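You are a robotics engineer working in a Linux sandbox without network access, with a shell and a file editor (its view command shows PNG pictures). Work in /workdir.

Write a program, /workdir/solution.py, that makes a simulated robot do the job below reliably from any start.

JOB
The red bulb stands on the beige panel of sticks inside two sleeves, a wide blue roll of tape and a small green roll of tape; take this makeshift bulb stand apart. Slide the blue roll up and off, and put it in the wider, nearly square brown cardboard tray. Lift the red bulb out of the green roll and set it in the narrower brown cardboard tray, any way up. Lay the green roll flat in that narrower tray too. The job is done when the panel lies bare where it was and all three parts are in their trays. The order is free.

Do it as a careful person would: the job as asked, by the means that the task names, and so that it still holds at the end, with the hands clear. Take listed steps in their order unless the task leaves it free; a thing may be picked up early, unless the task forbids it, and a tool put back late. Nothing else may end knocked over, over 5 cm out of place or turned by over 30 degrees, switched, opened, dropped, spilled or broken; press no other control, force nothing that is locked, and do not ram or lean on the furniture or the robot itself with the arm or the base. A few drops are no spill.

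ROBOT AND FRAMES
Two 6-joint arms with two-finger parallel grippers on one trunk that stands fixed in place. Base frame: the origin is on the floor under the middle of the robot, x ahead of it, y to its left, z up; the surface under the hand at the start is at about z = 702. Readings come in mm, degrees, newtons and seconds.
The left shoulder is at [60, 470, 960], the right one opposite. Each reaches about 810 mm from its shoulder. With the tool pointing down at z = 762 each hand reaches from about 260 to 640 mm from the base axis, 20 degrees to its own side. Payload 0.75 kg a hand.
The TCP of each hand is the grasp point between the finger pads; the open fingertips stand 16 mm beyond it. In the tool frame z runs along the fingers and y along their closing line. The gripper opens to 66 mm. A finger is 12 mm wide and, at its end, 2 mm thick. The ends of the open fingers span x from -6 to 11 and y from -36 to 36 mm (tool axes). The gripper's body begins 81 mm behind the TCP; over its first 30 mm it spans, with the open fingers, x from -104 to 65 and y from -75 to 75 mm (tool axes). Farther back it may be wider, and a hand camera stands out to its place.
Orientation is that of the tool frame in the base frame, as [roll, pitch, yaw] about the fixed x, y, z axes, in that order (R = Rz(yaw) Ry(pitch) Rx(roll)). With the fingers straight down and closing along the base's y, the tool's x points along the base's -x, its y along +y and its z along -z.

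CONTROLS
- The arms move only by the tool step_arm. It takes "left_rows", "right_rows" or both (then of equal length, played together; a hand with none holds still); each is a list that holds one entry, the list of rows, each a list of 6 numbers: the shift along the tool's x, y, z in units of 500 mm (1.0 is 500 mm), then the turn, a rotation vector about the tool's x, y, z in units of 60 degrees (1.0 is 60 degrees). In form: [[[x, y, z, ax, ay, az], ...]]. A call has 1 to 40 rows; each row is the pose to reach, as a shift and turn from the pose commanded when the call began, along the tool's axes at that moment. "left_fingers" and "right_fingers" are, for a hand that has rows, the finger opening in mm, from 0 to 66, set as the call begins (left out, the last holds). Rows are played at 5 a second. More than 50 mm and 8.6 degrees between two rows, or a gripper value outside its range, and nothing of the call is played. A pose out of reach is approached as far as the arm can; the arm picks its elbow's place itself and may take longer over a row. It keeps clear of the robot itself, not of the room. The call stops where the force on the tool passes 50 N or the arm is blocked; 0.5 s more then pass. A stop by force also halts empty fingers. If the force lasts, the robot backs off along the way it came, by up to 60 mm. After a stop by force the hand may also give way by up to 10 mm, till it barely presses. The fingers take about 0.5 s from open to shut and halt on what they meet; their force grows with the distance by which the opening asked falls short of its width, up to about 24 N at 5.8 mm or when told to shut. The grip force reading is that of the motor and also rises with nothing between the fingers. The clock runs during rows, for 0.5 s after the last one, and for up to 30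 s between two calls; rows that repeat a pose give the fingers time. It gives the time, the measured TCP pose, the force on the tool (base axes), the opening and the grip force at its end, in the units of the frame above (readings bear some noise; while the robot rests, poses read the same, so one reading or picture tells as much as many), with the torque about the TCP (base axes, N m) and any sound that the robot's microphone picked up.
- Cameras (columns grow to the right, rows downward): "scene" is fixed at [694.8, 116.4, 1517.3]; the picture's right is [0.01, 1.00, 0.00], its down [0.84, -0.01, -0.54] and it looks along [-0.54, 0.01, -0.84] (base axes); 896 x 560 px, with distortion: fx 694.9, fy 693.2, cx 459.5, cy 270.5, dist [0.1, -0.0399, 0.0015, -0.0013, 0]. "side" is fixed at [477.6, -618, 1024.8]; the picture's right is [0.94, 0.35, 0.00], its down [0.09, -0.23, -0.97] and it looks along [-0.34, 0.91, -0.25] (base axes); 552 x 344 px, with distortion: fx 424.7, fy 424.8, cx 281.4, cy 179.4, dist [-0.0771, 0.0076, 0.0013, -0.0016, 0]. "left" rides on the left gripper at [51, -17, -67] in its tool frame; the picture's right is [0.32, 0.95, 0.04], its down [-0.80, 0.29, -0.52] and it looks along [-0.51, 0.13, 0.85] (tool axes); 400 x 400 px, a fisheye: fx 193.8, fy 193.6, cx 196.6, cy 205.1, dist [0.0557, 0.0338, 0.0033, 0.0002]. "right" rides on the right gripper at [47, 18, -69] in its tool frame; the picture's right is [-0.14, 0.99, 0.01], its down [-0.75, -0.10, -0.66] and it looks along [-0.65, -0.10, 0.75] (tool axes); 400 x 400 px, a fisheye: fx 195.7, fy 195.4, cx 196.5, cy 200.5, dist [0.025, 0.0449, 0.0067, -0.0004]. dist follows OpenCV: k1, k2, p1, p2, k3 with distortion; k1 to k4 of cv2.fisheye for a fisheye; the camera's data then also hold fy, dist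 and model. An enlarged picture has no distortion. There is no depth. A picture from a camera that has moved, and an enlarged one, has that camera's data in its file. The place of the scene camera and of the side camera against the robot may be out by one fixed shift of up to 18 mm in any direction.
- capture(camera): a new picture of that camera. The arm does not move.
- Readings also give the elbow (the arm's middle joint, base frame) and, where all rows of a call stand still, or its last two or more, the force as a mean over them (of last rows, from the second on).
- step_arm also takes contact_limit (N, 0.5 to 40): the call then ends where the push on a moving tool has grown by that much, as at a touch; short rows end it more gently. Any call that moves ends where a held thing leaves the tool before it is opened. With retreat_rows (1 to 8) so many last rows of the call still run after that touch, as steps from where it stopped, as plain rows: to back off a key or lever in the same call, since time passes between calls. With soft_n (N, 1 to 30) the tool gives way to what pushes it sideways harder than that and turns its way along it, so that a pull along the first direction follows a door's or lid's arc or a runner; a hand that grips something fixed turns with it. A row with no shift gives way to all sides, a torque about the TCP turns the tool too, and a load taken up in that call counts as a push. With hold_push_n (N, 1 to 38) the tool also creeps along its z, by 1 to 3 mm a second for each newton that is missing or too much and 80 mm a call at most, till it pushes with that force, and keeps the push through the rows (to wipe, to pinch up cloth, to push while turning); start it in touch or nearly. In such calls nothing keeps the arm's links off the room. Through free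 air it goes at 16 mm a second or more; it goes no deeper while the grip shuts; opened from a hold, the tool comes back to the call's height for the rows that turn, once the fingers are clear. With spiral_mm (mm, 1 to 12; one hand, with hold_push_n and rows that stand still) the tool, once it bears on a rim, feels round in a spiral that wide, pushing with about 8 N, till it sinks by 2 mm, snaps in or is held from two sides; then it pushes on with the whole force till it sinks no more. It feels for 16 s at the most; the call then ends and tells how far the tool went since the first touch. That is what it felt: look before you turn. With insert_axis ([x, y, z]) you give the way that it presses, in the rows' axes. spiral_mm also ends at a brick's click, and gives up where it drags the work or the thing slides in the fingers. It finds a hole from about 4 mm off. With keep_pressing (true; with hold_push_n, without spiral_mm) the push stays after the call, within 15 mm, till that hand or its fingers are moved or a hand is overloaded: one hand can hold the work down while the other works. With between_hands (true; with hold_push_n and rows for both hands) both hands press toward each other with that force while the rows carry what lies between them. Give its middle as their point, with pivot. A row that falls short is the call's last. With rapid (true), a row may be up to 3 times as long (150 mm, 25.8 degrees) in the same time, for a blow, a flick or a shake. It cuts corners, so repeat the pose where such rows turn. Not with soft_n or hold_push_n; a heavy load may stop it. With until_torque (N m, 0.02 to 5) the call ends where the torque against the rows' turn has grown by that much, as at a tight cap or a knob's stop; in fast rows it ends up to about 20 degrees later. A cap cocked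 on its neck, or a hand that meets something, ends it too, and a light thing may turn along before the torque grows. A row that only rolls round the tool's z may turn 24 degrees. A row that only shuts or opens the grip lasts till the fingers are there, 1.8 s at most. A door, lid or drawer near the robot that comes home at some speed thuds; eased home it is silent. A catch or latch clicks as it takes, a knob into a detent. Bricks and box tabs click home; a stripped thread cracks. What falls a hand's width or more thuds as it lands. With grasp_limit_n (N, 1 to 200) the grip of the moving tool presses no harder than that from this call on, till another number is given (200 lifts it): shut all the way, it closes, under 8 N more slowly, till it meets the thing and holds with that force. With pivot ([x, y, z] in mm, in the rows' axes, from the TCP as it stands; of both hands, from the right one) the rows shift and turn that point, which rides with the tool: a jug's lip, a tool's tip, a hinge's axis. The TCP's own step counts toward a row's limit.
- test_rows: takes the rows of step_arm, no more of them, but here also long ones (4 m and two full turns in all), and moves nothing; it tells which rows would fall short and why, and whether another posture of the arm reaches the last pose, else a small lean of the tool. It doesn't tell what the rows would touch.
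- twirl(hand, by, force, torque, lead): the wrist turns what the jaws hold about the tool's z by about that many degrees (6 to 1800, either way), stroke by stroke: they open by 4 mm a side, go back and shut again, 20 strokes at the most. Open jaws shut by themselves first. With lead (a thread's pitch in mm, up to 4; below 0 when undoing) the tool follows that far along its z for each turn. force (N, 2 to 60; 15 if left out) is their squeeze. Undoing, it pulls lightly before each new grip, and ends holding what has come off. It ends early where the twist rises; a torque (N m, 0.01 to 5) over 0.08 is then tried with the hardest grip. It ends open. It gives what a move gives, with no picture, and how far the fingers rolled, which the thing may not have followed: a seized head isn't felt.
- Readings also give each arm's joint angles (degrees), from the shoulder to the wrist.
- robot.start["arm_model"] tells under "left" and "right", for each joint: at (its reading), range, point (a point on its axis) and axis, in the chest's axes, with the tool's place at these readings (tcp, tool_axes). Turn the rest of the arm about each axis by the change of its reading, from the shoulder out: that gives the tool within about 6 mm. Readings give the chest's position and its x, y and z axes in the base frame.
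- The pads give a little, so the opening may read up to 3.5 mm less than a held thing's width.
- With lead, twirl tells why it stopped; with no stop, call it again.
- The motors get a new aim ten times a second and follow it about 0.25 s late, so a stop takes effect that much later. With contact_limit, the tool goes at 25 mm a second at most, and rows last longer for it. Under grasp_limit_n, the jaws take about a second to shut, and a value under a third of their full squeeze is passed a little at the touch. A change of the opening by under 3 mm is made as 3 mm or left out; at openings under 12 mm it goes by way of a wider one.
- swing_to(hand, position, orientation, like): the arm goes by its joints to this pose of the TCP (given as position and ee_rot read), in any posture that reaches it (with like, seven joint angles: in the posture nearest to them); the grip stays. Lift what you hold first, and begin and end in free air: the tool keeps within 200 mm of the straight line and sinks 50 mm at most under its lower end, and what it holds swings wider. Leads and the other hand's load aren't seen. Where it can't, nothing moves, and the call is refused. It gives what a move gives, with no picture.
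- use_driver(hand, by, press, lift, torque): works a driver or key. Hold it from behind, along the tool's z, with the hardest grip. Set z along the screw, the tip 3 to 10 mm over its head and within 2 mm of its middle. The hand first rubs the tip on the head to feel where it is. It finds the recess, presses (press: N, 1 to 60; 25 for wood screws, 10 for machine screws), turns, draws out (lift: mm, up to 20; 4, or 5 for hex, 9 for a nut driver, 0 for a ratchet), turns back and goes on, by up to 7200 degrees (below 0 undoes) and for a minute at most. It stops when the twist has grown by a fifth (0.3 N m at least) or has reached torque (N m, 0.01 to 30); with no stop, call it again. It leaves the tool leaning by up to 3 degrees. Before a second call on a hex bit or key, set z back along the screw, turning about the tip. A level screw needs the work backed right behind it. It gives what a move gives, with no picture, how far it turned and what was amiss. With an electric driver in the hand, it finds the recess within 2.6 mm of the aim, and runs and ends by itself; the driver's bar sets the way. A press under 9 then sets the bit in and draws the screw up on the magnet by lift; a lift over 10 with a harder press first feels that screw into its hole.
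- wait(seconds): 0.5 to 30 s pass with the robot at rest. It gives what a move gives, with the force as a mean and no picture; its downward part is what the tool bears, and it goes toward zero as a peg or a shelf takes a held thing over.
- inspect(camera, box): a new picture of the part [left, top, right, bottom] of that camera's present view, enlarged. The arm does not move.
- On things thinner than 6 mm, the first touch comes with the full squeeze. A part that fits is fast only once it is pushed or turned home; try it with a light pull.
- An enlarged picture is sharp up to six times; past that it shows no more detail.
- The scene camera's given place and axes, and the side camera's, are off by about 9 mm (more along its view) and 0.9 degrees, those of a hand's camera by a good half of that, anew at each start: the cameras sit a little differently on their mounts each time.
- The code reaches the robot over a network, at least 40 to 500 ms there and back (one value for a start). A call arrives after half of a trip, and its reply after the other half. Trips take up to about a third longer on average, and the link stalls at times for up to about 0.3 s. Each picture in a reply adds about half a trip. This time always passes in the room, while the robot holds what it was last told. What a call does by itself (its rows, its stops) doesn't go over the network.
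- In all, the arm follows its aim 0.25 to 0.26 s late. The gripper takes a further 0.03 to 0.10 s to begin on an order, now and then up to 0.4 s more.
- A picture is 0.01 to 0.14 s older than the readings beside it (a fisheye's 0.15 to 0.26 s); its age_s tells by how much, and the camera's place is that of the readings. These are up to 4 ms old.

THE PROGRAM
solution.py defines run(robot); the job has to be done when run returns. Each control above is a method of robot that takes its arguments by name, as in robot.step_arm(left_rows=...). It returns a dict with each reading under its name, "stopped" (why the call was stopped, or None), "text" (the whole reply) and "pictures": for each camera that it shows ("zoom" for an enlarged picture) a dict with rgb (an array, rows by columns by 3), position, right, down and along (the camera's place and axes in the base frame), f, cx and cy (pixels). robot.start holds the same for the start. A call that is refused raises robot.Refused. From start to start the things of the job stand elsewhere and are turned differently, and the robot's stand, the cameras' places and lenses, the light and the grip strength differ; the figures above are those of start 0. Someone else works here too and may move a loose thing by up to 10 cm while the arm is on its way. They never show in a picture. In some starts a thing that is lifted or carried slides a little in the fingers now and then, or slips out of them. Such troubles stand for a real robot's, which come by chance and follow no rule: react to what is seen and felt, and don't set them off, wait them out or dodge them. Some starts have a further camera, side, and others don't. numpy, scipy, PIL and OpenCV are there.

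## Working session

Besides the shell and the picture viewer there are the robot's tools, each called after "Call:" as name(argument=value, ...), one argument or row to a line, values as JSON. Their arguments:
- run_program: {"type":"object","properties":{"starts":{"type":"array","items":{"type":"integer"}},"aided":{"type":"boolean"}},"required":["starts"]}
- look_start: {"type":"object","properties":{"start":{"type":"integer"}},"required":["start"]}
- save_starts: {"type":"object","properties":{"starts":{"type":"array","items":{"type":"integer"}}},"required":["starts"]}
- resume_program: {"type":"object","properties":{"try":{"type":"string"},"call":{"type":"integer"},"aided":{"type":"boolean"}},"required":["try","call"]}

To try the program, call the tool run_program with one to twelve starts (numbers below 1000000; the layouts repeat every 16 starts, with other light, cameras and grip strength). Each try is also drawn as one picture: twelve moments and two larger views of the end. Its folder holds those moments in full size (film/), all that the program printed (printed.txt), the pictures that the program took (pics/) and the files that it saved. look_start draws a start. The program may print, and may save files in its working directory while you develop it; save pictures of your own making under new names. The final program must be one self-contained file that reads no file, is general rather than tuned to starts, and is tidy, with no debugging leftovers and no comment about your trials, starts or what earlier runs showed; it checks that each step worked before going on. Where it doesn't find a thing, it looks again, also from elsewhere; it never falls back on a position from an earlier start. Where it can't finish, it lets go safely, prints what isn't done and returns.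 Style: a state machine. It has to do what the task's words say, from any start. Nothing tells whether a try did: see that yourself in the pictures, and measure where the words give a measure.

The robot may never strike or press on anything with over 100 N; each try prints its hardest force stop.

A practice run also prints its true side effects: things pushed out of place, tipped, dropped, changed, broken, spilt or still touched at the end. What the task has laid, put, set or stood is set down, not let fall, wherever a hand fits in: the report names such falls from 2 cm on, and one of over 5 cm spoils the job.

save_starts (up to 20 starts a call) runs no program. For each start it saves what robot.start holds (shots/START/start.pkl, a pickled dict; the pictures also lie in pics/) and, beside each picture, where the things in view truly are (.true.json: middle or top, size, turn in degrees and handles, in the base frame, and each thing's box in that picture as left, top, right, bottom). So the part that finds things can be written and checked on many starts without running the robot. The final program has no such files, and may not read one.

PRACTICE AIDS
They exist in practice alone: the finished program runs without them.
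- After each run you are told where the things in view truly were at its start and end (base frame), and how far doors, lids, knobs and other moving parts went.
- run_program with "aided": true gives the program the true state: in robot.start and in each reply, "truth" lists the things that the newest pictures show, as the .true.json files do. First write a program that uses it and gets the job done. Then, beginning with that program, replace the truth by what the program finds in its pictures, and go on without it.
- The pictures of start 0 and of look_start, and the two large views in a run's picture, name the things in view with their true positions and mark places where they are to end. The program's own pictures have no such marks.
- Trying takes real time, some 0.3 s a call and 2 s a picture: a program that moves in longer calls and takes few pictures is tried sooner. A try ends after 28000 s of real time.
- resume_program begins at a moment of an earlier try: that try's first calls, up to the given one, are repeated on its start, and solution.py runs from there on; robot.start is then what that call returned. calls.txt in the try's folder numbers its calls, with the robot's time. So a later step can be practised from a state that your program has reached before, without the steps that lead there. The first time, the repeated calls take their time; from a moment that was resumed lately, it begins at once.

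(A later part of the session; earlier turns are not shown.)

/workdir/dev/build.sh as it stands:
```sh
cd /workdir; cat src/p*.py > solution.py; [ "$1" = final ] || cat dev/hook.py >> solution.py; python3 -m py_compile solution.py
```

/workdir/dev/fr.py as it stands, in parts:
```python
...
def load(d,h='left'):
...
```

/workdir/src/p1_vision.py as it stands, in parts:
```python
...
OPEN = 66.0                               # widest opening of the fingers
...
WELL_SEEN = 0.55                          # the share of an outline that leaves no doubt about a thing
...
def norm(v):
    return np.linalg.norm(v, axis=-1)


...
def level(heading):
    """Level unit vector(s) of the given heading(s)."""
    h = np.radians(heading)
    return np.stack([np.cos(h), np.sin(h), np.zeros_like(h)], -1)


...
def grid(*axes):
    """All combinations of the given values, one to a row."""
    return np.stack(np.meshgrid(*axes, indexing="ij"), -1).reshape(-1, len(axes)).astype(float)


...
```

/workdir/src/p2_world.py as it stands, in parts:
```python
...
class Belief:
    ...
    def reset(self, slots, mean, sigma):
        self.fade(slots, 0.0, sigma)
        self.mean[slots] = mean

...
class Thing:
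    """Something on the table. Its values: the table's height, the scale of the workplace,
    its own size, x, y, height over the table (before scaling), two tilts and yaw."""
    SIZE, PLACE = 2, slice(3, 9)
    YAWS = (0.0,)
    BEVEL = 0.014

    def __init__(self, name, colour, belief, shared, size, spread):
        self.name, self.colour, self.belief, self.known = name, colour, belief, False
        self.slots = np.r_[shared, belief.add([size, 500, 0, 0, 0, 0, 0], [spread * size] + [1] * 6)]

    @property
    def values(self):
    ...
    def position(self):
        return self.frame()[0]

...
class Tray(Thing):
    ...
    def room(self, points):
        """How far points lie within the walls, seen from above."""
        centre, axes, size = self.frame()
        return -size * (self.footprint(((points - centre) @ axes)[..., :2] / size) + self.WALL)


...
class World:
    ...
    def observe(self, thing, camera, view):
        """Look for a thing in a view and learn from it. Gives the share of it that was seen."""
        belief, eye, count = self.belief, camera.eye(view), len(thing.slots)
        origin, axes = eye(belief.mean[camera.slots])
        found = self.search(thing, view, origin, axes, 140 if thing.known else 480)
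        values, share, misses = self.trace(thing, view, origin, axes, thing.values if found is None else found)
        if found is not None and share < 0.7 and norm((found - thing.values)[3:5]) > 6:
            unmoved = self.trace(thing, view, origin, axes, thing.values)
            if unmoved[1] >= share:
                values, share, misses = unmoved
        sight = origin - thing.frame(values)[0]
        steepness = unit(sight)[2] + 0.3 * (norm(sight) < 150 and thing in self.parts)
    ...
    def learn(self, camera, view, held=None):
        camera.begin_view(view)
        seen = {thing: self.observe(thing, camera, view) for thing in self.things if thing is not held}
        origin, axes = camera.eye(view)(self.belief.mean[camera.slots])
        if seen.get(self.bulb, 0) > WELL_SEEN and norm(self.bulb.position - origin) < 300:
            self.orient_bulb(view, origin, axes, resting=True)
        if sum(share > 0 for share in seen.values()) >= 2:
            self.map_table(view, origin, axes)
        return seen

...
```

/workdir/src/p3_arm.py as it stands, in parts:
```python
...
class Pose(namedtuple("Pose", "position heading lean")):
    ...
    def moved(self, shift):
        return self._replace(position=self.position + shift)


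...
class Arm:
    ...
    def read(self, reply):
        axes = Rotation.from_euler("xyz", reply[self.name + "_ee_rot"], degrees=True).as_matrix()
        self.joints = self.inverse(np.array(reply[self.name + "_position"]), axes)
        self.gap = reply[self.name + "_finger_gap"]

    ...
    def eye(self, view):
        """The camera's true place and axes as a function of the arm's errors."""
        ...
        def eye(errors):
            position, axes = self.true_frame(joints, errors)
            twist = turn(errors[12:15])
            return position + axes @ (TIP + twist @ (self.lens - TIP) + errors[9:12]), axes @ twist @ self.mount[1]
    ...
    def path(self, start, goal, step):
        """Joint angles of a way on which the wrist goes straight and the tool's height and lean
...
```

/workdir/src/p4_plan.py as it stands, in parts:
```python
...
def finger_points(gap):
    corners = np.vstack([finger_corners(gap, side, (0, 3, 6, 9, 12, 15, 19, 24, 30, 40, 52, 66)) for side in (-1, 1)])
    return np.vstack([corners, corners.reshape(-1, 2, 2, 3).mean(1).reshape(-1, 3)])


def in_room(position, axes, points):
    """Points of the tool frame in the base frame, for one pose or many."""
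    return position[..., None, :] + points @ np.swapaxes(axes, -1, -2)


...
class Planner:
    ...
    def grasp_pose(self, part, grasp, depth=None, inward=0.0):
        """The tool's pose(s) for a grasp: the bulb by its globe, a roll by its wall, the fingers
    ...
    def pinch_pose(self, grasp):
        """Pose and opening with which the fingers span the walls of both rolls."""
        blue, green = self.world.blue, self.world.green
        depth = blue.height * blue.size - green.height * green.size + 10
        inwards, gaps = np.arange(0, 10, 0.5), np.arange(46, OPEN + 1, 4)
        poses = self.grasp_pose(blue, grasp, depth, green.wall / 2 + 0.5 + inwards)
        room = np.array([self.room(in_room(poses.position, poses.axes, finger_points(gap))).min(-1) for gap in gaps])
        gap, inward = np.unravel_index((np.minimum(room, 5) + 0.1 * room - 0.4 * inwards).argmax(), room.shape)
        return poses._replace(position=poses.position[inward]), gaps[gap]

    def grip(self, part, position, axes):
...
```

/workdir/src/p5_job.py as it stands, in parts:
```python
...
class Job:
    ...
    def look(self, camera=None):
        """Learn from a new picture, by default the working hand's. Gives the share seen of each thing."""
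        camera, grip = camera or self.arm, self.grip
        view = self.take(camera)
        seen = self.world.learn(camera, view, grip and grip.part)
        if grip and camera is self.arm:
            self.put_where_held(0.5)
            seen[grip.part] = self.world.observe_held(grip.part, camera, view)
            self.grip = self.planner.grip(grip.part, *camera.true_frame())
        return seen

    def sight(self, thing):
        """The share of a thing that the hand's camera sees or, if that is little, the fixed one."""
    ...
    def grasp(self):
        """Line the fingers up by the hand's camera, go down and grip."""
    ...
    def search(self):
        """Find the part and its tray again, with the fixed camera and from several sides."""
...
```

```bash
cd /workdir && sed -n 1,80p runs/021_start33/log.txt | grep -E "see|^#|held" | cut -c1-220; echo ...; sed -n 104,230p runs/021_start33/log.txt | grep -E "see|^#|held|fingers" | cut -c1-220; tail -2 runs/021_start33/log.txt
```

```text
# survey call 0 cpu 1
  see 10 scene bl 0.8 e[-0.7  1.4 -4.4] t0/0 re 1.0 e[-1.4  1.2 -4. ] t0/0 gr 0.5 e[ 2.8 -2.9 -5.1] t0/0 wi 1.0 e[-1.9 -0.6 -4.7] t0/0 na 1.0 e[-4.5  0.2 -4.6] t0/0
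  see 10 left bl 0.9 e[-0.7 -5.1  1.1] t0/0 re 1.0 e[-1.1 -5.8  1.5] t0/0 wi 0.7 e[-0.8 -5.   1.2] t0/0 na 1.0 e[ 0.6 -4.6  1.4] t0/0
  see 10 left bl 1.0 e[-0.6 -6.2  2.9] t0/0 re 1.0 e[-1. -7.  3.] t0/0 wi 1.0 e[-1.1 -5.   3. ] t0/0 na 0.5 e[ 1.2 -4.4  3.2] t0/0
  see 10 left bl 1.0 e[ 0.3 -4.9  1.7] t0/0 re 1.0 e[-0.2 -5.9  2. ] t0/0 wi 0.9 e[-0.8 -4.6  1.8] t0/0 na 0.7 e[-0.1 -3.9  1.8] t1/0
  see 10 scene bl 0.8 e[ 1.3 -5.1  1. ] t0/0 re 1.0 e[ 0.7 -5.8  1.5] t0/0 gr 0.6 e[  3.6 -10.6   0.5] t0/0 wi 1.0 e[ 0.9 -4.8  1.3] t0/0 na 1.0 e[ 1.6 -4.6  1.1] t1/0
# choose call 10 cpu 2
# train call 11 cpu 4
  see 18 right bl 0.8 e[ 1.5 -4.7  0.5] t0/0 re 0.8 e[ 1.  -5.8  1. ] t0/0 wi 0.9 e[ 1.3 -4.6  0.8] t0/0 na 0.9 e[ 2.  -4.5  0.6] t1/0
  see 18 right bl 0.8 e[ 1.7 -4.6 -0.7] t0/0 re 1.0 e[ 1.2 -5.6 -0.1] t0/0 gr 0.6 e[ -2.4 -11.4  10.2] t5/0 wi 0.5 e[ 1.6 -4.5 -0.2] t0/0
  see 18 right bl 1.0 e[ 2.  -4.4 -1.6] t0/0 re 1.0 e[ 1.6 -5.2 -1. ] t0/0
# choose call 18 cpu 5
# approach call 18 cpu 7
  see 21 right bl 0.9 e[ 1.7 -4.3 -1.3] t0/0 re 1.0 e[ 1.4 -5.1 -0.7] t0/0
# grasp call 21 cpu 7
  see 23 right bl 0.9 e[ 1.8 -4.3 -2. ] t0/0 re 1.0 e[ 1.7 -5.  -1.4] t0/0
  see 28 right bl 0.9 e[ 1.9 -4.2 -1.6] t0/0 re 1.0 e[ 1.8 -4.6 -1.1] t0/0
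# lift call 33 cpu 8
  see 36 right bl 0.5 e[ 1.5 -3.7 -1.5] t0/0
  held 0.7 e[ 2.7 -2.5 -3.3] t0/1 grip [3.9 0.  5.8] -> [ 5.  -0.5  7.1] tilt 0
# carry call 36 cpu 8
# set_down call 37 cpu 8
  see 38 right na 0.6 e[ 0.4 -2.9 -1.2] t1/0
  held 0.7 e[ 1.9 -3.   0.2] t67/68 grip [ 5.  -0.5  7.1] -> [ 6.  -0.1  3.8] tilt 67
  see 40 right na 0.5 e[ 0.6 -2.7 -1. ] t1/0
  held 0.7 e[ 2.7 -2.9  0.3] t68/68 grip [ 6.  -0.1  3.8] -> [5.4 0.2 3.7] tilt 68
# release call 43 cpu 8
# check call 46 cpu 8
  see 48 right re 1.0 e[ 4.  -2.2  1.3] t78/77 na 0.9 e[ 3.  -2.  -1.7] t1/0
  see 50 right re 0.8 e[ 3.1 -3.5  1. ] t78/77 na 1.0 e[ 2.9 -2.3 -1.1] t1/0
# choose call 50 cpu 9
# approach call 50 cpu 10
  see 53 right bl 0.9 e[-0.3 -2.4 -1.4] t0/0 gr 0.8 e[ 2.7 -7.3  9.1] t1/0 na 0.5 e[ 2.3 -2.4 -1.3] t1/0
# grasp call 53 cpu 10
  see 55 right bl 0.8 e[-0.2 -2.3 -1.5] t0/0 gr 0.8 e[ 2.9 -7.5  8.3] t1/0 na 0.5 e[ 2.3 -2.4 -1.3] t1/0
  see 61 right bl 0.8 e[-0.4 -2.2 -1.4] t0/0 gr 0.5 e[ 3.  -7.8  7.7] t1/0
...
# approach call 78 cpu 12
    fingers [66.] 65.7 0.0
  see 81 right bl 0.9 e[ 0.6 -2.8 -0.5] t0/0 gr 0.8 e[ 2.2 -4.3  5.7] t3/0 na 0.5 e[ 1.1 -2.6 -0.2] t1/0
# grasp call 81 cpu 13
  see 83 right bl 0.9 e[ 0.5 -2.7 -0.3] t0/0 gr 0.8 e[ 2.3 -4.5  5.3] t2/0 na 0.5 e[ 1.2 -2.5 -0.1] t1/0
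    fingers [27.9] 27.7 0.0
  see 88 right bl 0.8 e[ 0.4 -2.6 -0.2] t0/0 gr 0.4 e[ 2.4 -4.8  5.1] t1/0
  see 91 right bl 0.8 e[ 0.4 -2.6 -0.1] t0/0 gr 0.4 e[ 2.4 -5.   5. ] t1/0
    fingers [0 6] 16.7 7.3
    fingers [  0 200] 16.3 24.4
# lift call 96 cpu 13
  see 99 right gr 0.5 e[ 1.8 -4.8  5. ] t1/0
  held 0.8 e[ 0.3 -2.5 -0.6] t0/1 grip [ -7.  -45.1  29.8] -> [ -2.9 -45.   27.7] tilt 0
# carry call 99 cpu 13
# set_down call 100 cpu 14
  see 101 right re 1.0 e[ 1.  -3.5  1.8] t78/77 gr 0.5 e[ 1.9 -4.8  4.9] t1/0 wi 0.3 e[ 1.2 -3.3  0.9] t0/0
  held 0.7 e[ 1.  -3.2  0.7] t2/1 grip [ -2.9 -45.   27.7] -> [ -2.  -45.   27.1] tilt 2
  see 104 right wi 0.5 e[ 1.  -3.3  1. ] t0/0
  held 0.7 e[ 0.4 -2.6  0.6] t2/1 grip [ -2.  -45.   27.1] -> [ -2.  -45.1  27.2] tilt 2
# release call 107 cpu 14
    fingers [27.3] 27.4 0.1
# check call 110 cpu 14
    fingers [66.] 66.1 0.0
  see 112 right bl 0.8 e[ 0.7 -2.9  0.9] t1/0 re 1.0 e[ 0.8 -3.5  1.8] t78/77 gr 0.8 e[ 2.3 -5.3  4.1] t1/0 wi 0.8 e[ 1.  -2.9  0.9] t0/0 na 1.0 e[ 0.9 -2.1  0.4] t1/0
  see 114 right bl 1.0 e[ 0.7 -3.1  0.9] t1/0 re 0.5 e[ 0.6 -3.4  1.8] t78/77 gr 0.5 e[ 2.3 -5.2  4.1] t1/0 wi 0.9 e[ 0.8 -2.8  1. ] t0/0 na 0.7 e[ 0.9 -2.1  0.5] t1/0
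# choose call 114 cpu 15
# train call 115 cpu 16
    fingers [66.] 66.1 0.1
  see 122 left re 0.8 e[ 1.3 -2.4  3.7] t78/77 gr 1.0 e[ 1.2 -2.   4.8] t2/0 wi 0.7 e[ 0.3 -2.   2.8] t0/0 na 0.8 e[ 1.3 -1.5  2.3] t1/0
  see 122 left gr 1.0 e[ 0.7 -2.   5.1] t2/0 wi 0.6 e[-0.3 -1.8  3.1] t0/0 na 0.4 e[ 1.5 -1.4  2.7] t1/0
  see 122 left gr 1.0 e[ 0.5 -2.   4.9] t2/0
# choose call 122 cpu 16
# approach call 122 cpu 17
    fingers [66.] 66.1 0.0
  see 125 left bl 0.4 e[-0.4 -1.7  3.1] t0/0 gr 1.0 e[ 0.5 -2.   5.1] t2/0 wi 0.5 e[-0.7 -1.1  3.1] t0/0
# grasp call 125 cpu 18
  see 127 left gr 1.0 e[ 0.5 -2.2  5. ] t2/0 wi 0.4 e[-0.7 -0.9  3. ] t0/0
    fingers [23.5] 23.9 0.1
  see 132 left gr 0.8 e[ 0.4 -2.   5. ] t2/0 wi 0.3 e[-0.7 -0.8  3. ] t0/0
    fingers [0 6] 14.8 6.8
    fingers [  0 200] 14.1 25.1
# lift call 137 cpu 18
  see 140 left wi 0.4 e[-0.6 -0.7  3. ] t0/0
  held 0.7 e[ 0.6 -2.   3.5] t3/1 grip [-0.3 21.5 16.8] -> [-0.7 21.9 16.3] tilt 3
# carry call 140 cpu 18
# set_down call 141 cpu 19
  see 142 left bl 0.5 e[ 0.5 -1.2  3.2] t1/0 re 1.0 e[ 1.5 -1.6  4.2] t78/77 wi 0.5 e[ 0.1 -1.   3.4] t0/0 na 0.8 e[ 1.3 -0.7  2.8] t1/0
  held 0.7 e[ 1.  -1.9  3.7] t1/2 grip [-0.7 21.9 16.3] -> [-0.4 21.5 15.4] tilt 1
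  see 144 left bl 0.5 e[ 0.8 -1.1  3.3] t1/0 re 1.0 e[ 1.4 -1.7  4.3] t78/77 wi 0.4 e[ 0.3 -0.9  3.5] t0/0 na 0.8 e[ 1.2 -0.7  2.8] t0/0
  held 0.7 e[ 0.9 -1.8  3.7] t1/2 grip [-0.4 21.5 15.4] -> [-0.4 21.1 15.2] tilt 1
# release call 147 cpu 19
    fingers [25.1] 25.1 0.1
# check call 150 cpu 19
    fingers [66.] 66.1 0.0
  see 152 left bl 1.0 e[ 1.1 -0.5  3.5] t1/0 re 1.0 e[ 1.4 -0.9  5.5] t78/76 gr 1.0 e[ 0.9 -0.3  6.2] t1/0 wi 0.6 e[ 0.1 -1.3  3.7] t0/0 na 1.0 e[0.3 0.1 2.9] t0/0
  see 154 left bl 0.4 e[ 0.9 -0.3  3.3] t1/0 re 0.9 e[0.4 2.6 6.4] t84/76 gr 1.0 e[ 0.4 -0.4  5.9] t1/0 wi 0.5 e[ 0.5 -1.4  3.5] t0/0 na 1.0 e[ 0.4 -0.2  2.8] t0/0
# choose call 154 cpu 20
# review call 154 cpu 20
  see 160 scene bl 1.0 e[ 0.3 -1.3  3.7] t1/0 re 1.0 e[0.3 0.8 5.6] t84/76 gr 1.0 e[ 1.1 -0.9  4. ] t3/0 wi 0.9 e[ 0.3 -1.4  3.8] t0/0 na 1.0 e[ 0.5 -1.1  3.2] t0/0
  see 160 left bl 0.4 e[ 0.3 -1.9  3.5] t1/0 re 0.8 e[1.  0.7 5.6] t84/76 gr 0.8 e[ 0.3 -0.2  2.9] t3/0 wi 0.5 e[ 0.1 -1.3  3.5] t0/0 na 0.9 e[ 0.8 -1.4  3. ] t0/0
  see 160 left bl 1.0 e[ 0.5 -2.1  3.2] t1/0 gr 0.5 e[ 0.2 -0.   2.6] t3/0 wi 0.7 e[ 0.4 -1.1  3.3] t0/0 na 0.6 e[ 0.6 -1.6  2.8] t0/0
# finish call 160 cpu 21
panel 7.624782178126701
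end [('blue roll', array([465.5, -86.3, 735.4]), 54.2), ('red bulb', array([ 295.2, -193.6,  757.9]), 21.2), ('green roll', array([ 290.7, -109.3,  734.8]), 29.1), ('wide tray', array([465.3, -85.4, 731.8]), 82.5), ('narrow tray', array([ 290.5, -150.9,  731.4]), 80.0)] table 731.0
```

```bash
cd /workdir && cat dev/pic.py; cat dev/mask.py; cat dev/replay.py
```

```text
import pickle,sys,cv2,numpy as np
s,rec=pickle.load(open('runs/%s/rec.pkl'%sys.argv[1],'rb')); ims=[]
for n in sys.argv[2:]:
    p=list(rec[int(n)-1][2]['pictures'].values())[0]; im=np.ascontiguousarray(np.asarray(p['rgb'],np.uint8)[...,::-1]); im=cv2.resize(im,None,fx=400/im.shape[0],fy=400/im.shape[0]); cv2.putText(im,n,(5,15),0,.5,(0,255,255)); ims.append(im)
cv2.imwrite('pics/p.png',np.hstack(ims))
import sys,pickle,glob,numpy as np,cv2
g={}; exec(open('src/p1_vision.py').read(),g)
s,rec=pickle.load(open('runs/%s/rec.pkl'%sys.argv[1],'rb')); ims=[]
for n in sys.argv[2:]:
    p=list(rec[int(n)-1][2]['pictures'].values())[0]; v=g['View'](p); im=np.asarray(p['rgb'],np.uint8)[...,::-1]; m=np.zeros_like(im)
    for k,c in dict(white=(200,200,200),brown=(0,120,200),red=(0,0,255),blue=(255,0,0),green=(0,200,0)).items(): m[v.masks[k]]=c
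    ims.append(cv2.resize(np.vstack([im,m]),None,fx=400/im.shape[0],fy=400/im.shape[0]))
cv2.imwrite('pics/m.png',np.hstack(ims))
"""replay a recorded run through the current program while call kinds match: python3 dev/replay.py 015_start20 [maxcalls]"""
import sys,pickle,os,glob,numpy as np
src=''.join(open(f).read() for f in sorted(glob.glob('/workdir/src/p*.py')))
dbg='-d' in sys.argv
if dbg:
    sys.argv.remove('-d')
    src=src.replace("        if steepness < 0.45 or","        print('      trace',thing.name,'share %.2f found %d steep %.2f'%(share,found is not None,steepness),values[3:9]-thing.values[3:9])\n        if steepness < 0.45 or")
    src=src.replace("            if surprise < (25","            print('        surprise %.1f'%surprise)\n            if surprise < (25")
    src=src.replace("        if surprise > 30:","        print('        RESET surprise %.1f'%surprise)\n        if surprise > 30:")
src+=open('/workdir/dev/hook.py').read().replace("pickle.dump((robot.start,rec),open('rec.pkl','wb')); ","")
d=sys.argv[1]; n=int(sys.argv[2]) if len(sys.argv)>2 else 10**6
start,rec=pickle.load(open('/workdir/runs/'+d+'/rec.pkl','rb'))
class End(BaseException): pass
class R:
    class Refused(Exception): pass
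    def __init__(s): s.start=start; s.i=0
    def __getattr__(s,k):
        def f(**kw):
            if s.i>=min(n,len(rec)): raise End()
            if k=='capture':
                while s.i<len(rec) and rec[s.i][0]!='capture': s.i+=1
                if s.i>=len(rec) or rec[s.i][1]!=kw: print('DIVERGED',s.i); raise End()
            elif rec[s.i][0]=='capture':
                return [r for kk,_,r in rec[:s.i] if kk!='capture'][-1]
            s.i+=1; return rec[s.i-1][2]
        return f
g={}; exec(compile(src,'sol','exec'),g)
os.makedirs('/tmp/rp/'+d,exist_ok=True); os.chdir('/tmp/rp/'+d); out=sys.stdout
try: g['run'](R())
except End: pass
sys.stdout=out
print(''.join(l for l in open('log.txt') if not l.startswith(('    go','    travel','    fingers'))))
```

```bash
cd /workdir && python3 dev/mask.py 021_start33 16 53 55 61 && python3 dev/replay.py -d 021_start33 62 | grep -A3 "green" | grep -vE "wide|narrow|^--" | cut -c1-160 | head -70
```

```text
      trace green roll share 0.50 found 1 steep 0.74 [-4.5  2.7 -2.3 11.1 -0.1 -0. ]
        surprise 6.1
        RESET surprise 0.9
      trace green roll share 0.00 found 0 steep 0.94 [0. 0. 0. 0. 0. 0.]
        surprise 2.9
      trace green roll share 0.42 found 1 steep 0.99 [-5.4 -2.7 15.5 -1.7  2.5 -0. ]
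        surprise 22.4
        surprise 1.1
      trace green roll share 0.46 found 1 steep 0.96 [-7.7 -1.5 10.9 -4.  -3.5  0. ]
        surprise 26.6
        surprise 0.3
      trace green roll share 0.58 found 1 steep 0.73 [-4.3  0.2  1.9  4.5 10.  -0. ]
        surprise 11.0
        surprise 0.3
      trace green roll share 0.50 found 1 steep 0.93 [-7.  -0.5 12.3  1.1 -0.7 -0. ]
        surprise 35.8
        surprise 0.7
      trace green roll share 0.58 found 1 steep 0.84 [-6.9 -1.7 10.8  3.8 -3.2 -0. ]
        surprise 35.2
        RESET surprise 9.9
      trace green roll share 0.50 found 1 steep 0.98 [3.3 3.2 4.9 0.8 1.6 0. ]
        surprise 26.0
      trace green roll share 0.50 found 1 steep 0.98 [ 3.3  4.2  3.2  1.5 -1.   0. ]
        surprise 24.6
      trace green roll share 0.50 found 1 steep 1.28 [ 3.1  2.8  0.2 -4.5  0.   0. ]
        surprise 21.7
      trace green roll share 0.50 found 1 steep 1.27 [ 2.8  2.9 -0.4 -4.3  1.5  0. ]
        surprise 21.3
      trace green roll share 0.38 found 0 steep 1.28 [ 3.6  3.4  3.  -4.  -1.2 -0. ]
  see 36 right bl 0.5 e[ 1.5 -3.7 -1.5] t0/0
      trace green roll share 0.00 found 0 steep 0.33 [0. 0. 0. 0. 0. 0.]
        surprise 2.0
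      trace green roll share 0.00 found 0 steep 0.29 [0. 0. 0. 0. 0. 0.]
        surprise 0.2
      trace green roll share 0.00 found 0 steep 0.38 [0. 0. 0. 0. 0. 0.]
        surprise 13.4
      trace green roll share 0.00 found 0 steep 0.50 [0. 0. 0. 0. 0. 0.]
        surprise 2.4
      trace green roll share 0.79 found 1 steep 0.91 [ 7.4  1.3  1.1 -4.2  2.8 -0. ]
        surprise 18.7
      trace green roll share 0.75 found 1 steep 1.18 [ 0.  -0.5 -0.7 -1.   1.   0. ]
        surprise 3.7
      trace green roll share 0.46 found 1 steep 1.16 [ 0.1  0.8 -2.4  0.4 -0.3  0. ]
        surprise 6.4
```

View /workdir/pics/m.png

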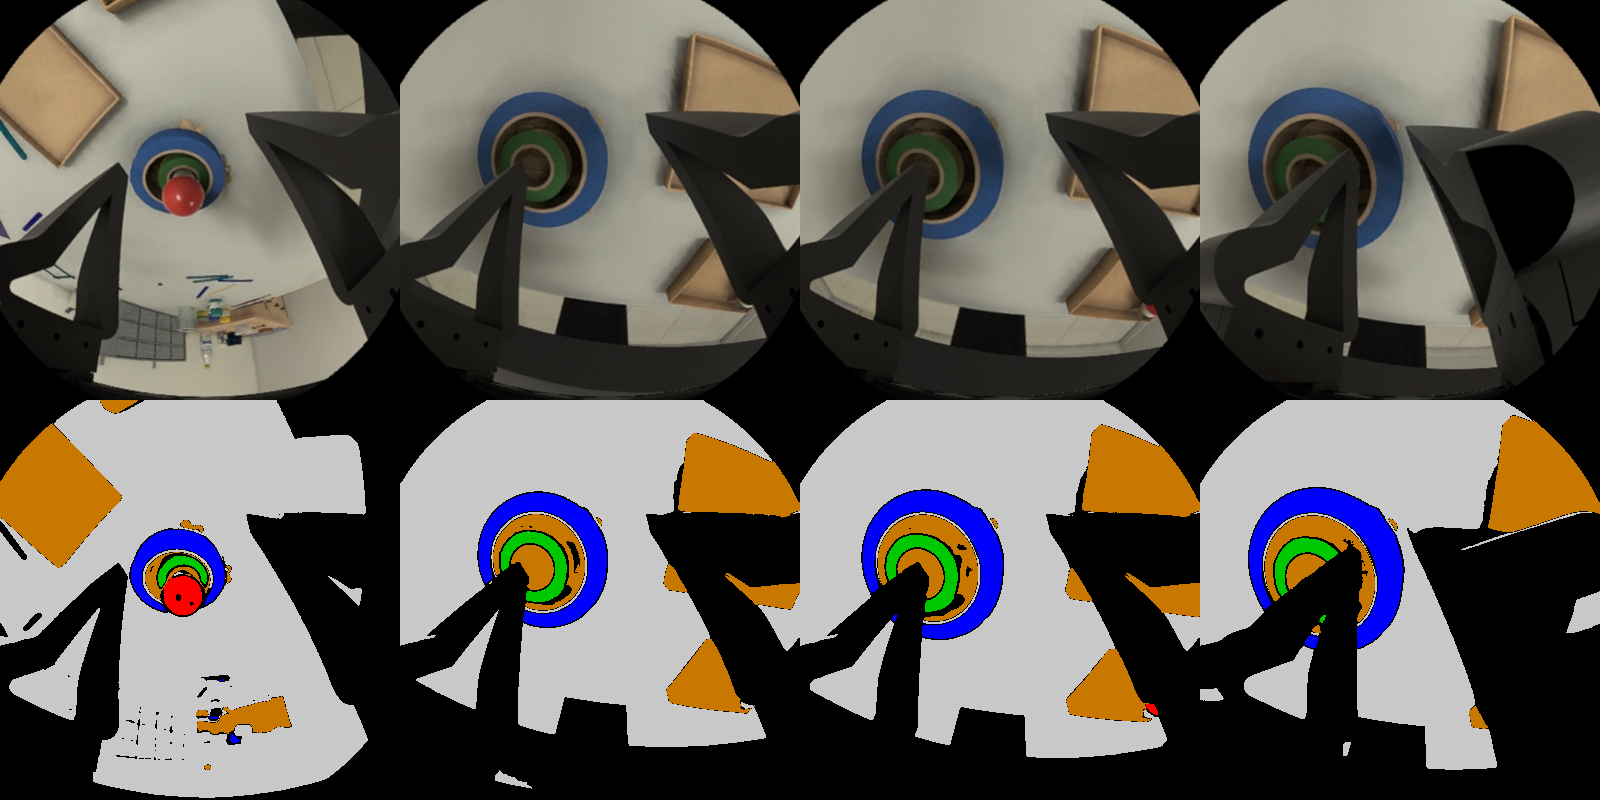

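```bash
cd /workdir && nproc; ls runs | tr '\n' ' ' | tail -c 1200; echo; python3 - <<'E'
import pickle,glob,numpy as np
for d in ['021_start33','021_start35','021_start32','021_start37','021_start41']:
    s,rec=pickle.load(open('runs/%s/rec.pkl'%d,'rb'))
    T={t['name']:t for t in s['truth']}
    print(d,[(n,T[n].get('size')) for n in ('masking tape','insulating tape','red night bulb')], open('runs/%s/log.txt'%d).read().split('end [')[-1].split('array')[3][:40])
E
python3 dev/pic.py 021_start35 57 59 74; ls runs/021_start35/film runs/021_start35/pics | head -30; sed -n 60,68p runs/021_start35/calls.txt | cut -c1-200
```

```text
2
002_start0 005_start0 005_start1 005_start8 006_start0 007_start0 008_start1 008_start2 008_start3 008_start5 008_start6 008_start7 009_start0 010_start10 010_start11 010_start12 010_start13 010_start14 010_start15 010_start4 010_start8 010_start9 011_start4 012_start4 013_start10 013_start11 013_start12 013_start13 013_start14 013_start15 013_start8 013_start9 014_start13 015_start16 015_start17 015_start18 015_start19 015_start20 015_start21 015_start22 015_start23 016_start20 017_start24 017_start25 017_start26 017_start27 017_start28 017_start29 017_start30 017_start31 018_start34 018_start36 018_start43 018_start44 018_start45 018_start50 018_start52 018_start59 018_start60 018_start61 019_start43 019_start60 020_start43 021_start32 021_start33 021_start35 021_start37 021_start38 021_start39 021_start40 021_start41 021_start42 021_start46 021_start47 021_start66 
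021_start33 [('masking tape', [108.0, 108.0, 24.0]), ('insulating tape', [59.0, 59.0, 18.0]), ('red night bulb', [43.0, 43.0, 68.0])] ([ 290.7, -109.3,  734.8]), 29.1), ('wid
021_start35 [('masking tape', [103.0, 103.0, 23.0]), ('insulating tape', [54.0, 54.0, 17.0]), ('red night bulb', [41.0, 41.0, 65.0])] ([ 237. , -159.7,  708.4]), 26.9), ('wid
021_start32 [('masking tape', [103.0, 103.0, 23.0]), ('insulating tape', [59.0, 59.0, 18.0]), ('red night bulb', [41.0, 41.0, 65.0])] ([242.6, -20.8, 703. ]), 29.5), ('wide t
021_start37 [('masking tape', [106.0, 106.0, 24.0]), ('insulating tape', [55.0, 55.0, 17.0]), ('red night bulb', [42.0, 42.0, 67.0])] ([296.1, -47.5, 717.6]), 28.1), ('wide t
021_start41 [('masking tape', [115.0, 115.0, 26.0]), ('insulating tape', [61.0, 61.0, 19.0]), ('red night bulb', [46.0, 46.0, 73.0])] ([304. ,  94.4, 785.3]), 31.0), ('wide t
runs/021_start35/film:
00_0s.png
01_12s.png
02_32s.png
03_59s.png
04_83s.png
05_100s.png
06_133s.png
07_153s.png
08_196s.png
09_239s.png
10_299s.png
11_334s.png

runs/021_start35/pics:
000_left.json
000_left.png
000_right.json
000_right.png
000_scene.json
000_scene.png
000_side.json
000_side.png
004_scene.json
004_scene.png
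006_left.json
006_left.png
009_left.json
009_left.png
011_left.json
60 127.7 s step_arm
61 129.6 s step_arm
62 131.5 s step_arm
63 133.1 s step_arm
64 134.6 s step_arm
65 137.3 s wait
66 139.2 s step_arm
67 141.1 s step_arm
68 143.2 s step_arm
```

View /workdir/pics/p.png

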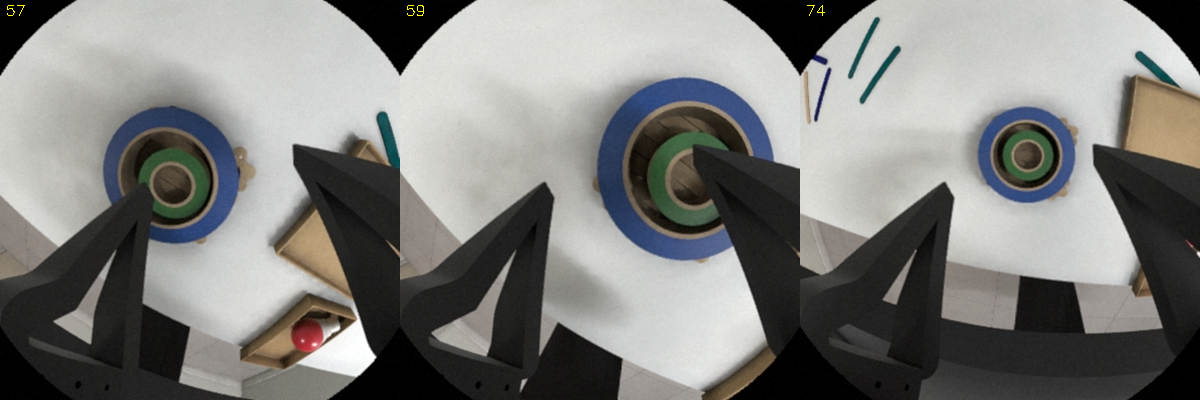

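```bash
cd /workdir && cat > dev/rp2.py <<'E'
"""batch replay with source patches; returns log text"""
import sys,pickle,os,glob,numpy as np
def replay(d,patches=(),n=10**6):
    src=''.join(open(f).read() for f in sorted(glob.glob('/workdir/src/p*.py')))
    for a,b in patches:
        assert a in src,a
        src=src.replace(a,b)
    src+=open('/workdir/dev/hook.py').read().replace("pickle.dump((robot.start,rec),open('rec.pkl','wb')); ","")
    start,rec=pickle.load(open('/workdir/runs/'+d+'/rec.pkl','rb'))
    class End(BaseException): pass
    class R:
        class Refused(Exception): pass
        def __init__(s): s.start=start; s.i=0
        def __getattr__(s,k):
            def f(**kw):
                if s.i>=min(n,len(rec)): raise End()
                if k=='capture':
                    while s.i<len(rec) and rec[s.i][0]!='capture': s.i+=1
                    if s.i>=len(rec) or rec[s.i][1]!=kw: print('DIVERGED',s.i); raise End()
                elif rec[s.i][0]=='capture':
                    return [r for kk,_,r in rec[:s.i] if kk!='capture'][-1]
                s.i+=1; return rec[s.i-1][2]
            return f
    g={}; exec(compile(src,'sol','exec'),g)
    os.makedirs('/tmp/rp/'+d,exist_ok=True); os.chdir('/tmp/rp/'+d); out=sys.stdout; sys.stdout=open(os.devnull,'w')
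    try: g['run'](R())
    except End: pass
    sys.stdout=out
    return open('log.txt').read()
E
cat > /tmp/t1.py <<'E'
import sys,glob,re; sys.path.insert(0,'/workdir/dev')
from rp2 import *
P=[("        return poses._replace(position=poses.position[inward]), gaps[gap]","        print('PINCH lean',grasp.lean,'room %.1f'%room[gap,inward],gaps[gap],inwards[inward],'along %.1f'%((green.position-blue.position)@level(grasp.heading)),'gs %.1f'%green.size)\n        return poses._replace(position=poses.position[inward]), gaps[gap]")]
for d in sorted(glob.glob('/workdir/runs/02[01]_*')):
    log=open(d+'/log.txt').read()
    m=re.search(r'# make_room call (\d+)',log)
    if not m: continue
    t=replay(d.split('/')[-1],P,int(m.group(1))+6)
    seg=log[m.start():].split('fingers [0 6]')[0].split('Setback')[0]
    print(d[-11:],[l for l in t.splitlines() if 'PINCH' in l][-1:],[l.strip()[:44] for l in seg.splitlines() if ' go ' in l][-1])
E
python3 /tmp/t1.py
```

```text
020_start43 ['PINCH lean 0.0 room 7.5 62.0 0.0 along -0.4 gs 31.1'] go 68 h 28.8 err [-0.2  0.2 -0. ] F [-7.1, 1
021_start32 ['PINCH lean 0.0 room 7.0 62.0 0.0 along 0.1 gs 29.8'] go 57 h 28.0 err [-0.6  0.  -0.9] F [-7.6, 9
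021_start35 ['PINCH lean 30.0 room -4.6 66.0 0.0 along -5.5 gs 27.2'] go 64 h 24.4 err [1.5 3.  6.1] F [4.9, 9.3, 
021_start37 ['PINCH lean 0.0 room 6.0 66.0 0.0 along -0.2 gs 28.3'] go 56 h 27.6 err [ 0.6 -0.2 -1.2] F [-1.5, 2
021_start38 ['PINCH lean 0.0 room 7.9 66.0 0.0 along 0.0 gs 31.6'] go 58 h 29.6 err [-1.8  1.7 -2.2] F [-13.2, 
021_start40 ['PINCH lean 30.0 room 0.3 66.0 0.0 along -2.1 gs 29.5'] go 60 h 26.4 err [ 0.3 -0.7 -1.6] F [-16.3, 
021_start41 ['PINCH lean 0.0 room 6.3 66.0 0.0 along 0.3 gs 31.2'] go 57 h 29.3 err [-0.5 -0.1 -0.4] F [1.5, -0
021_start42 ['PINCH lean 0.0 room 7.2 66.0 0.0 along -0.1 gs 33.1'] go 56 h 30.7 err [ 0.5  0.3 -0.6] F [2.6, -1
021_start46 ['PINCH lean 0.0 room 6.9 66.0 0.0 along 0.0 gs 29.9'] go 61 h 28.2 err [-1.4  0.4 -0.2] F [3.8, -1
021_start66 ['PINCH lean 0.0 room 5.8 66.0 0.0 along 0.0 gs 31.3'] go 60 h 29.2 err [ 1.  -0.3  0.4] F [4.9, -3
```

```bash
cd /workdir && python3 - <<'E'
import sys; sys.path.insert(0,'dev'); from ed import *
sub(4,'''        depth = blue.height * blue.size - green.height * green.size + 10
        inwards, gaps = np.arange(0, 10, 0.5), np.arange(46, OPEN + 1, 4)
        poses = self.grasp_pose(blue, grasp, depth, green.wall / 2 + 0.5 + inwards)
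        room = np.array([self.room(in_room(poses.position, poses.axes, finger_points(gap))).min(-1) for gap in gaps])
        gap, inward = np.unravel_index((np.minimum(room, 5) + 0.1 * room - 0.4 * inwards).argmax(), room.shape)
        return poses._replace(position=poses.position[inward]), gaps[gap]
''','''        step, gaps = blue.height * blue.size - green.height * green.size, np.arange(46, OPEN + 1, 4)
        depths, inwards, aheads = grid((7, 8.5, 10), np.arange(10), np.arange(-8, 9)).T
        poses = self.grasp_pose(blue, grasp, step + depths, green.wall / 2 + 0.5 + inwards)
        poses = poses.moved(aheads[:, None] * level(grasp.heading))
        room = np.array([self.room(in_room(poses.position, poses.axes, finger_points(gap))).min(-1) for gap in gaps])
        merit = 3 * np.minimum(room, 1.5) + np.minimum(room, 5) + 0.1 * room + depths - 0.4 * (inwards + np.abs(aheads))
        gap, best = np.unravel_index(merit.argmax(), room.shape)
        return poses._replace(position=poses.position[best]), gaps[gap]
''')
E
cat > /tmp/t1.py <<'E'
import sys,glob,re; sys.path.insert(0,'/workdir/dev')
from rp2 import *
P=[("        return poses._replace(position=poses.position[best]), gaps[gap]","        print('PINCH lean',grasp.lean,'room %.1f'%room[gap,best],gaps[gap],depths[best],inwards[best],aheads[best],'along %.1f'%((green.position-blue.position)@level(grasp.heading)),'gs %.1f'%green.size)\n        return poses._replace(position=poses.position[best]), gaps[gap]")]
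for d in ['021_start35','021_start40','021_start32']:
    log=open('/workdir/runs/'+d+'/log.txt').read()
    m=re.search(r'# make_room call (\d+)',log)
    t=replay(d,P,int(m.group(1))+6)
    print(d[-11:],[l for l in t.splitlines() if 'PINCH' in l or 'CRASH' in l][-1:])
E
python3 /tmp/t1.py
cat > /tmp/t2.py <<'E'
import sys,glob,re,pickle; sys.path.insert(0,'/workdir/dev')
from rp2 import *
from multiprocessing import Pool
PR=("        return seen\n\n    def map_table","        print('GS %.2f %.2f'%(self.green.size,self.blue.size))\n        return seen\n\n    def map_table")
OBS="        belief, eye, count = self.belief, camera.eye(view), len(thing.slots)\n"
V={'cur':[],
 'noscene':[(OBS,OBS+"        if thing is self.green and camera.name=='scene' and norm((self.bulb.position-thing.position)[:2])<40: return 0.0\n")],
 'nobulb':[(OBS,OBS+"        if thing is self.green and norm((self.bulb.position-self.blue.position)[:2])<40: return 0.0\n")],
}
def f(d):
    log=open(d+'/log.txt').read()
    i=log.index('route blue'); m=re.search(r'# (make_room|grasp) call (\d+)',log[i:])
    s,rec=pickle.load(open(d+'/rec.pkl','rb')); T={t['name']:t for t in s['truth']}
    out=d[-11:]
    for k,P in V.items():
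        t=replay(d.split('/')[-1],P+[PR],int(m.group(2))).splitlines()
        j=[n for n,l in enumerate(t) if l.startswith('  see')][-1]
        e={a:np.array(b.split(),float) for a,b in re.findall(r'(bl|gr) \d\.\d e\[([^\]]*)\]',t[j])}
        gs,bs=map(float,t[j-1].split()[1:])
        out+=' | %s %s ds %.1f'%(k,(e['gr']-e['bl']).round(1) if len(e)==2 else None,gs-T['insulating tape']['size'][0]/2)
    return out
with Pool(2) as p:
    for o in p.imap(f,sorted(glob.glob('/workdir/runs/02[01]_*'))+sorted(glob.glob('/workdir/runs/018_*'))): print(o)
E
time OMP_NUM_THREADS=1 python3 /tmp/t2.py
```

```text
021_start35 ['PINCH lean 30.0 room 2.9 66.0 10.0 0.0 -8.0 along -5.5 gs 27.2']
021_start40 ['PINCH lean 30.0 room 4.1 66.0 10.0 0.0 -4.0 along -2.1 gs 29.5']
021_start32 ['PINCH lean 0.0 room 7.0 62.0 10.0 0.0 0.0 along 0.1 gs 29.8']
020_start43 | cur [ 0.6 -0.2  0. ] ds 0.7 | noscene [ 1.  -0.5 -1.2] ds 1.1 | nobulb [ 0.4 -0.4  0.1] ds 0.9
021_start32 | cur [-0.1 -0.1  0.2] ds 0.3 | noscene [-0.1 -0.1  0.1] ds 0.5 | nobulb [-0.2  0.1  0.7] ds 0.0
021_start33 | cur [ 3.  -4.9 10.5] ds -2.0 | noscene [-0.2 -0.8  0.1] ds 0.2 | nobulb [-0.2 -0.9  0.2] ds 0.3
021_start35 | cur [-0.4 -0.3  0.2] ds 0.2 | noscene [-0.4 -0.3  0.2] ds 0.2 | nobulb [-0.5 -0.3  0.3] ds 0.3
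021_start37 | cur [-0.2  0.3 -0.2] ds 0.8 | noscene [-0.3  0.2 -0.2] ds 0.9 | nobulb [ 0.  -0.1  0.9] ds 0.5
021_start38 | cur [-0.1  0.  -0.5] ds 0.7 | noscene [-0.1  0.  -0.6] ds 0.8 | nobulb [ 0.2 -0.2 -0.1] ds 0.3
021_start39 | cur [ 0.3  0.4 -0.1] ds -0.0 | noscene [ 0.2  0.4 -0.1] ds 0.0 | nobulb [0.  0.5 0.5] ds -0.0
021_start40 | cur [-0.4 -0.1 -0.6] ds 0.1 | noscene [-0.4 -0.2 -0.6] ds 0.1 | nobulb [-0.1 -0.5  0.4] ds -0.2
021_start41 | cur [-0.2  0.2 -0.9] ds 0.8 | noscene [-0.3  0.2 -0.6] ds 0.7 | nobulb [-0.6  0.3  0. ] ds 0.5
021_start42 | cur [-0.2  0.  -0.3] ds 0.7 | noscene [-0.2  0.1 -0.5] ds 0.8 | nobulb [ 0.  -0.6  0.6] ds 0.2
021_start46 | cur [0.  0.  0.3] ds 0.5 | noscene [ 0.2  0.  -0.2] ds 0.7 | nobulb [-0.2  0.1  0.5] ds 0.0
021_start47 | cur [0.3 0.3 0.2] ds 0.5 | noscene [-0.3 -0.2  1.3] ds 0.4 | nobulb [-0.2 -0.1  1.3] ds 0.5
021_start66 | cur [0.  0.1 0.2] ds 1.0 | noscene [ 0.   0.1 -0.3] ds 1.0 | nobulb [-0.1 -0.5  1. ] ds 0.3
018_start34 | cur [-0.4 -0.1  0.2] ds 1.4 | noscene [-0.4 -0.2  0.5] ds 1.4 | nobulb None ds 1.4
018_start36 | cur [ 0.  -0.2 -0.2] ds 0.6 | noscene [ 0.  -0.2 -0.3] ds 0.7 | nobulb [-0.2  0.1  0.4] ds 0.3multiprocessing.pool.RemoteTraceback: 
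"""
Traceback (most recent call last):
  File "/tmp/t2.py", line 16, in f
    t=replay(d.split('/')[-1],P+[PR],int(m.group(2))).splitlines()
                                         ^^^^^^^
AttributeError: 'NoneType' object has no attribute 'group'
"""

The above exception was the direct cause of the following exception:

Traceback (most recent call last):
  File "/tmp/t2.py", line 23, in <module>
    for o in p.imap(f,sorted(glob.glob('/workdir/runs/02[01]_*'))+sorted(glob.glob('/workdir/runs/018_*'))): print(o)
             ~~~~~~^^^^^^^^^^^^^^^^^^^^^^^^^^^^^^^^^^^^^^^^^^^^^^^^^^^^^^^^^^^^^^^^^^^^^^^^^^^^^^^^^^^^^^^^
AttributeError: 'NoneType' object has no attribute 'group'

real	3m13.640s
user	6m20.719s
sys	0m2.506s
```

```bash
cd /workdir && python3 - <<'E'
import sys; sys.path.insert(0,'dev'); from ed import *
sub(2,'''        seen = {thing: self.observe(thing, camera, view) for thing in self.things if thing is not held}
        origin, axes = camera.eye(view)(self.belief.mean[camera.slots])
        if seen.get(self.bulb, 0) > WELL_SEEN and''','''        seen = dict.fromkeys(self.things, 0.0)
        for thing in self.things:
            if thing is self.green and norm((self.bulb.position - self.blue.position)[:2]) < 22:
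                # Under the bulb, too little of the green roll shows to measure it by.
                self.belief.reset(thing.slots[3:5], self.bulb.position[:2], 8.0)
            elif thing is not held:
                seen[thing] = self.observe(thing, camera, view)
        origin, axes = camera.eye(view)(self.belief.mean[camera.slots])
        if seen[self.bulb] > WELL_SEEN and''')
sub(2,"    SIZE, PLACE = 2, slice(3, 9)\n","    PLACE = slice(3, 9)\n")
E
grep -n "SIZE" src/*.py; sh dev/build.sh
```

```text
(no output)
```

Call:
run_program(
  starts=[35],
  aided=true,
)

```text
start 35: the program ran to its end; ended at 273 s after 139 calls; force stops 0; side effects: none; picture: runs/022_start35/film.png
truly, at the start (base frame, mm): masking tape middle [402.0, 83.0, 719.0], turned 34.0 degrees; stick tray middle [437.0, -111.0, 712.0], turned -95.0 degrees; red night bulb middle [396.0, 81.0, 740.0], turned -3.0 degrees; bulb tray top [274.0, -151.0, 708.0], turned -179.0 degrees; insulating tape middle [400.0, 78.0, 716.0], turned 113.0 degrees; bulb tray middle [274.0, -151.0, 714.0], turned -179.0 degrees; popsicle stick middle [478.0, -283.0, 705.0], turned 58.0 degrees; popsicle stick middle [511.0, -91.0, 705.0], turned -121.0 degrees; popsicle stick middle [549.0, -261.0, 705.0], turned 27.0 degrees; popsicle stick middle [578.0, -124.0, 705.0], turned -146.0 degrees; hot glue stick middle [501.0, -379.0, 713.0], turned -96.0 degrees; hot glue stick middle [516.0, -382.0, 713.0], turned -94.0 degrees; stick panel middle [400.0, 78.0, 706.0], turned -95.0 degrees; refill tray middle [524.0, -383.0, 711.0], turned -95.0 degrees; hot glue stick middle [532.0, -386.0, 713.0], turned -96.0 degrees; hot glue stick middle [547.0, -384.0, 713.0],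 turned -94.0 degrees
truly, at the end (base frame, mm): masking tape middle [440.0, -97.0, 720.0], turned 2.0 degrees; stick tray middle [440.0, -109.0, 711.0], turned -95.0 degrees; red night bulb middle [313.0, -152.0, 726.0], turned 30.0 degrees; bulb tray top [276.0, -152.0, 708.0], turned -179.0 degrees; insulating tape middle [239.0, -157.0, 716.0], turned -136.0 degrees; wooden peg middle [445.0, -529.0, 709.0], turned -83.0 degrees; beige peg jaw middle [452.0, -526.0, 709.0], turned to -0.0 degrees (shut 0.0, open 19.0); hot glue stick middle [501.0, -379.0, 713.0], turned -96.0 degrees; hot glue stick middle [516.0, -382.0, 713.0], turned -94.0 degrees; wooden peg middle [485.0, -541.0, 709.0], turned -103.0 degrees; brown peg jaw middle [493.0, -541.0, 709.0], turned to -0.0 degrees (shut 0.0, open 19.0); hot glue stick middle [532.0, -386.0, 713.0], turned -96.0 degrees; refill tray middle [524.0, -383.0, 711.0], turned -95.0 degrees; popsicle stick middle [522.0, 438.0, 705.0], turned -33.0 degrees; popsicle stick middle [478.0, -283.0, 705.0], turned 58.0 degrees; hot glue stick middle [547.0, -384.0, 713.0], turned -94.0 degrees
truly, parts that move: beige peg jaw turns from 0 (shut) to 19 (open) degrees: -0 at the start, -0 to -0 on the way, -0 at the end; brown peg jaw turns from 0 (shut) to 19 (open) degrees: -0 at the start, -0 to -0 on the way, -0 at the end
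Done: the panel lies bare where it was, and all three parts lie in the
```

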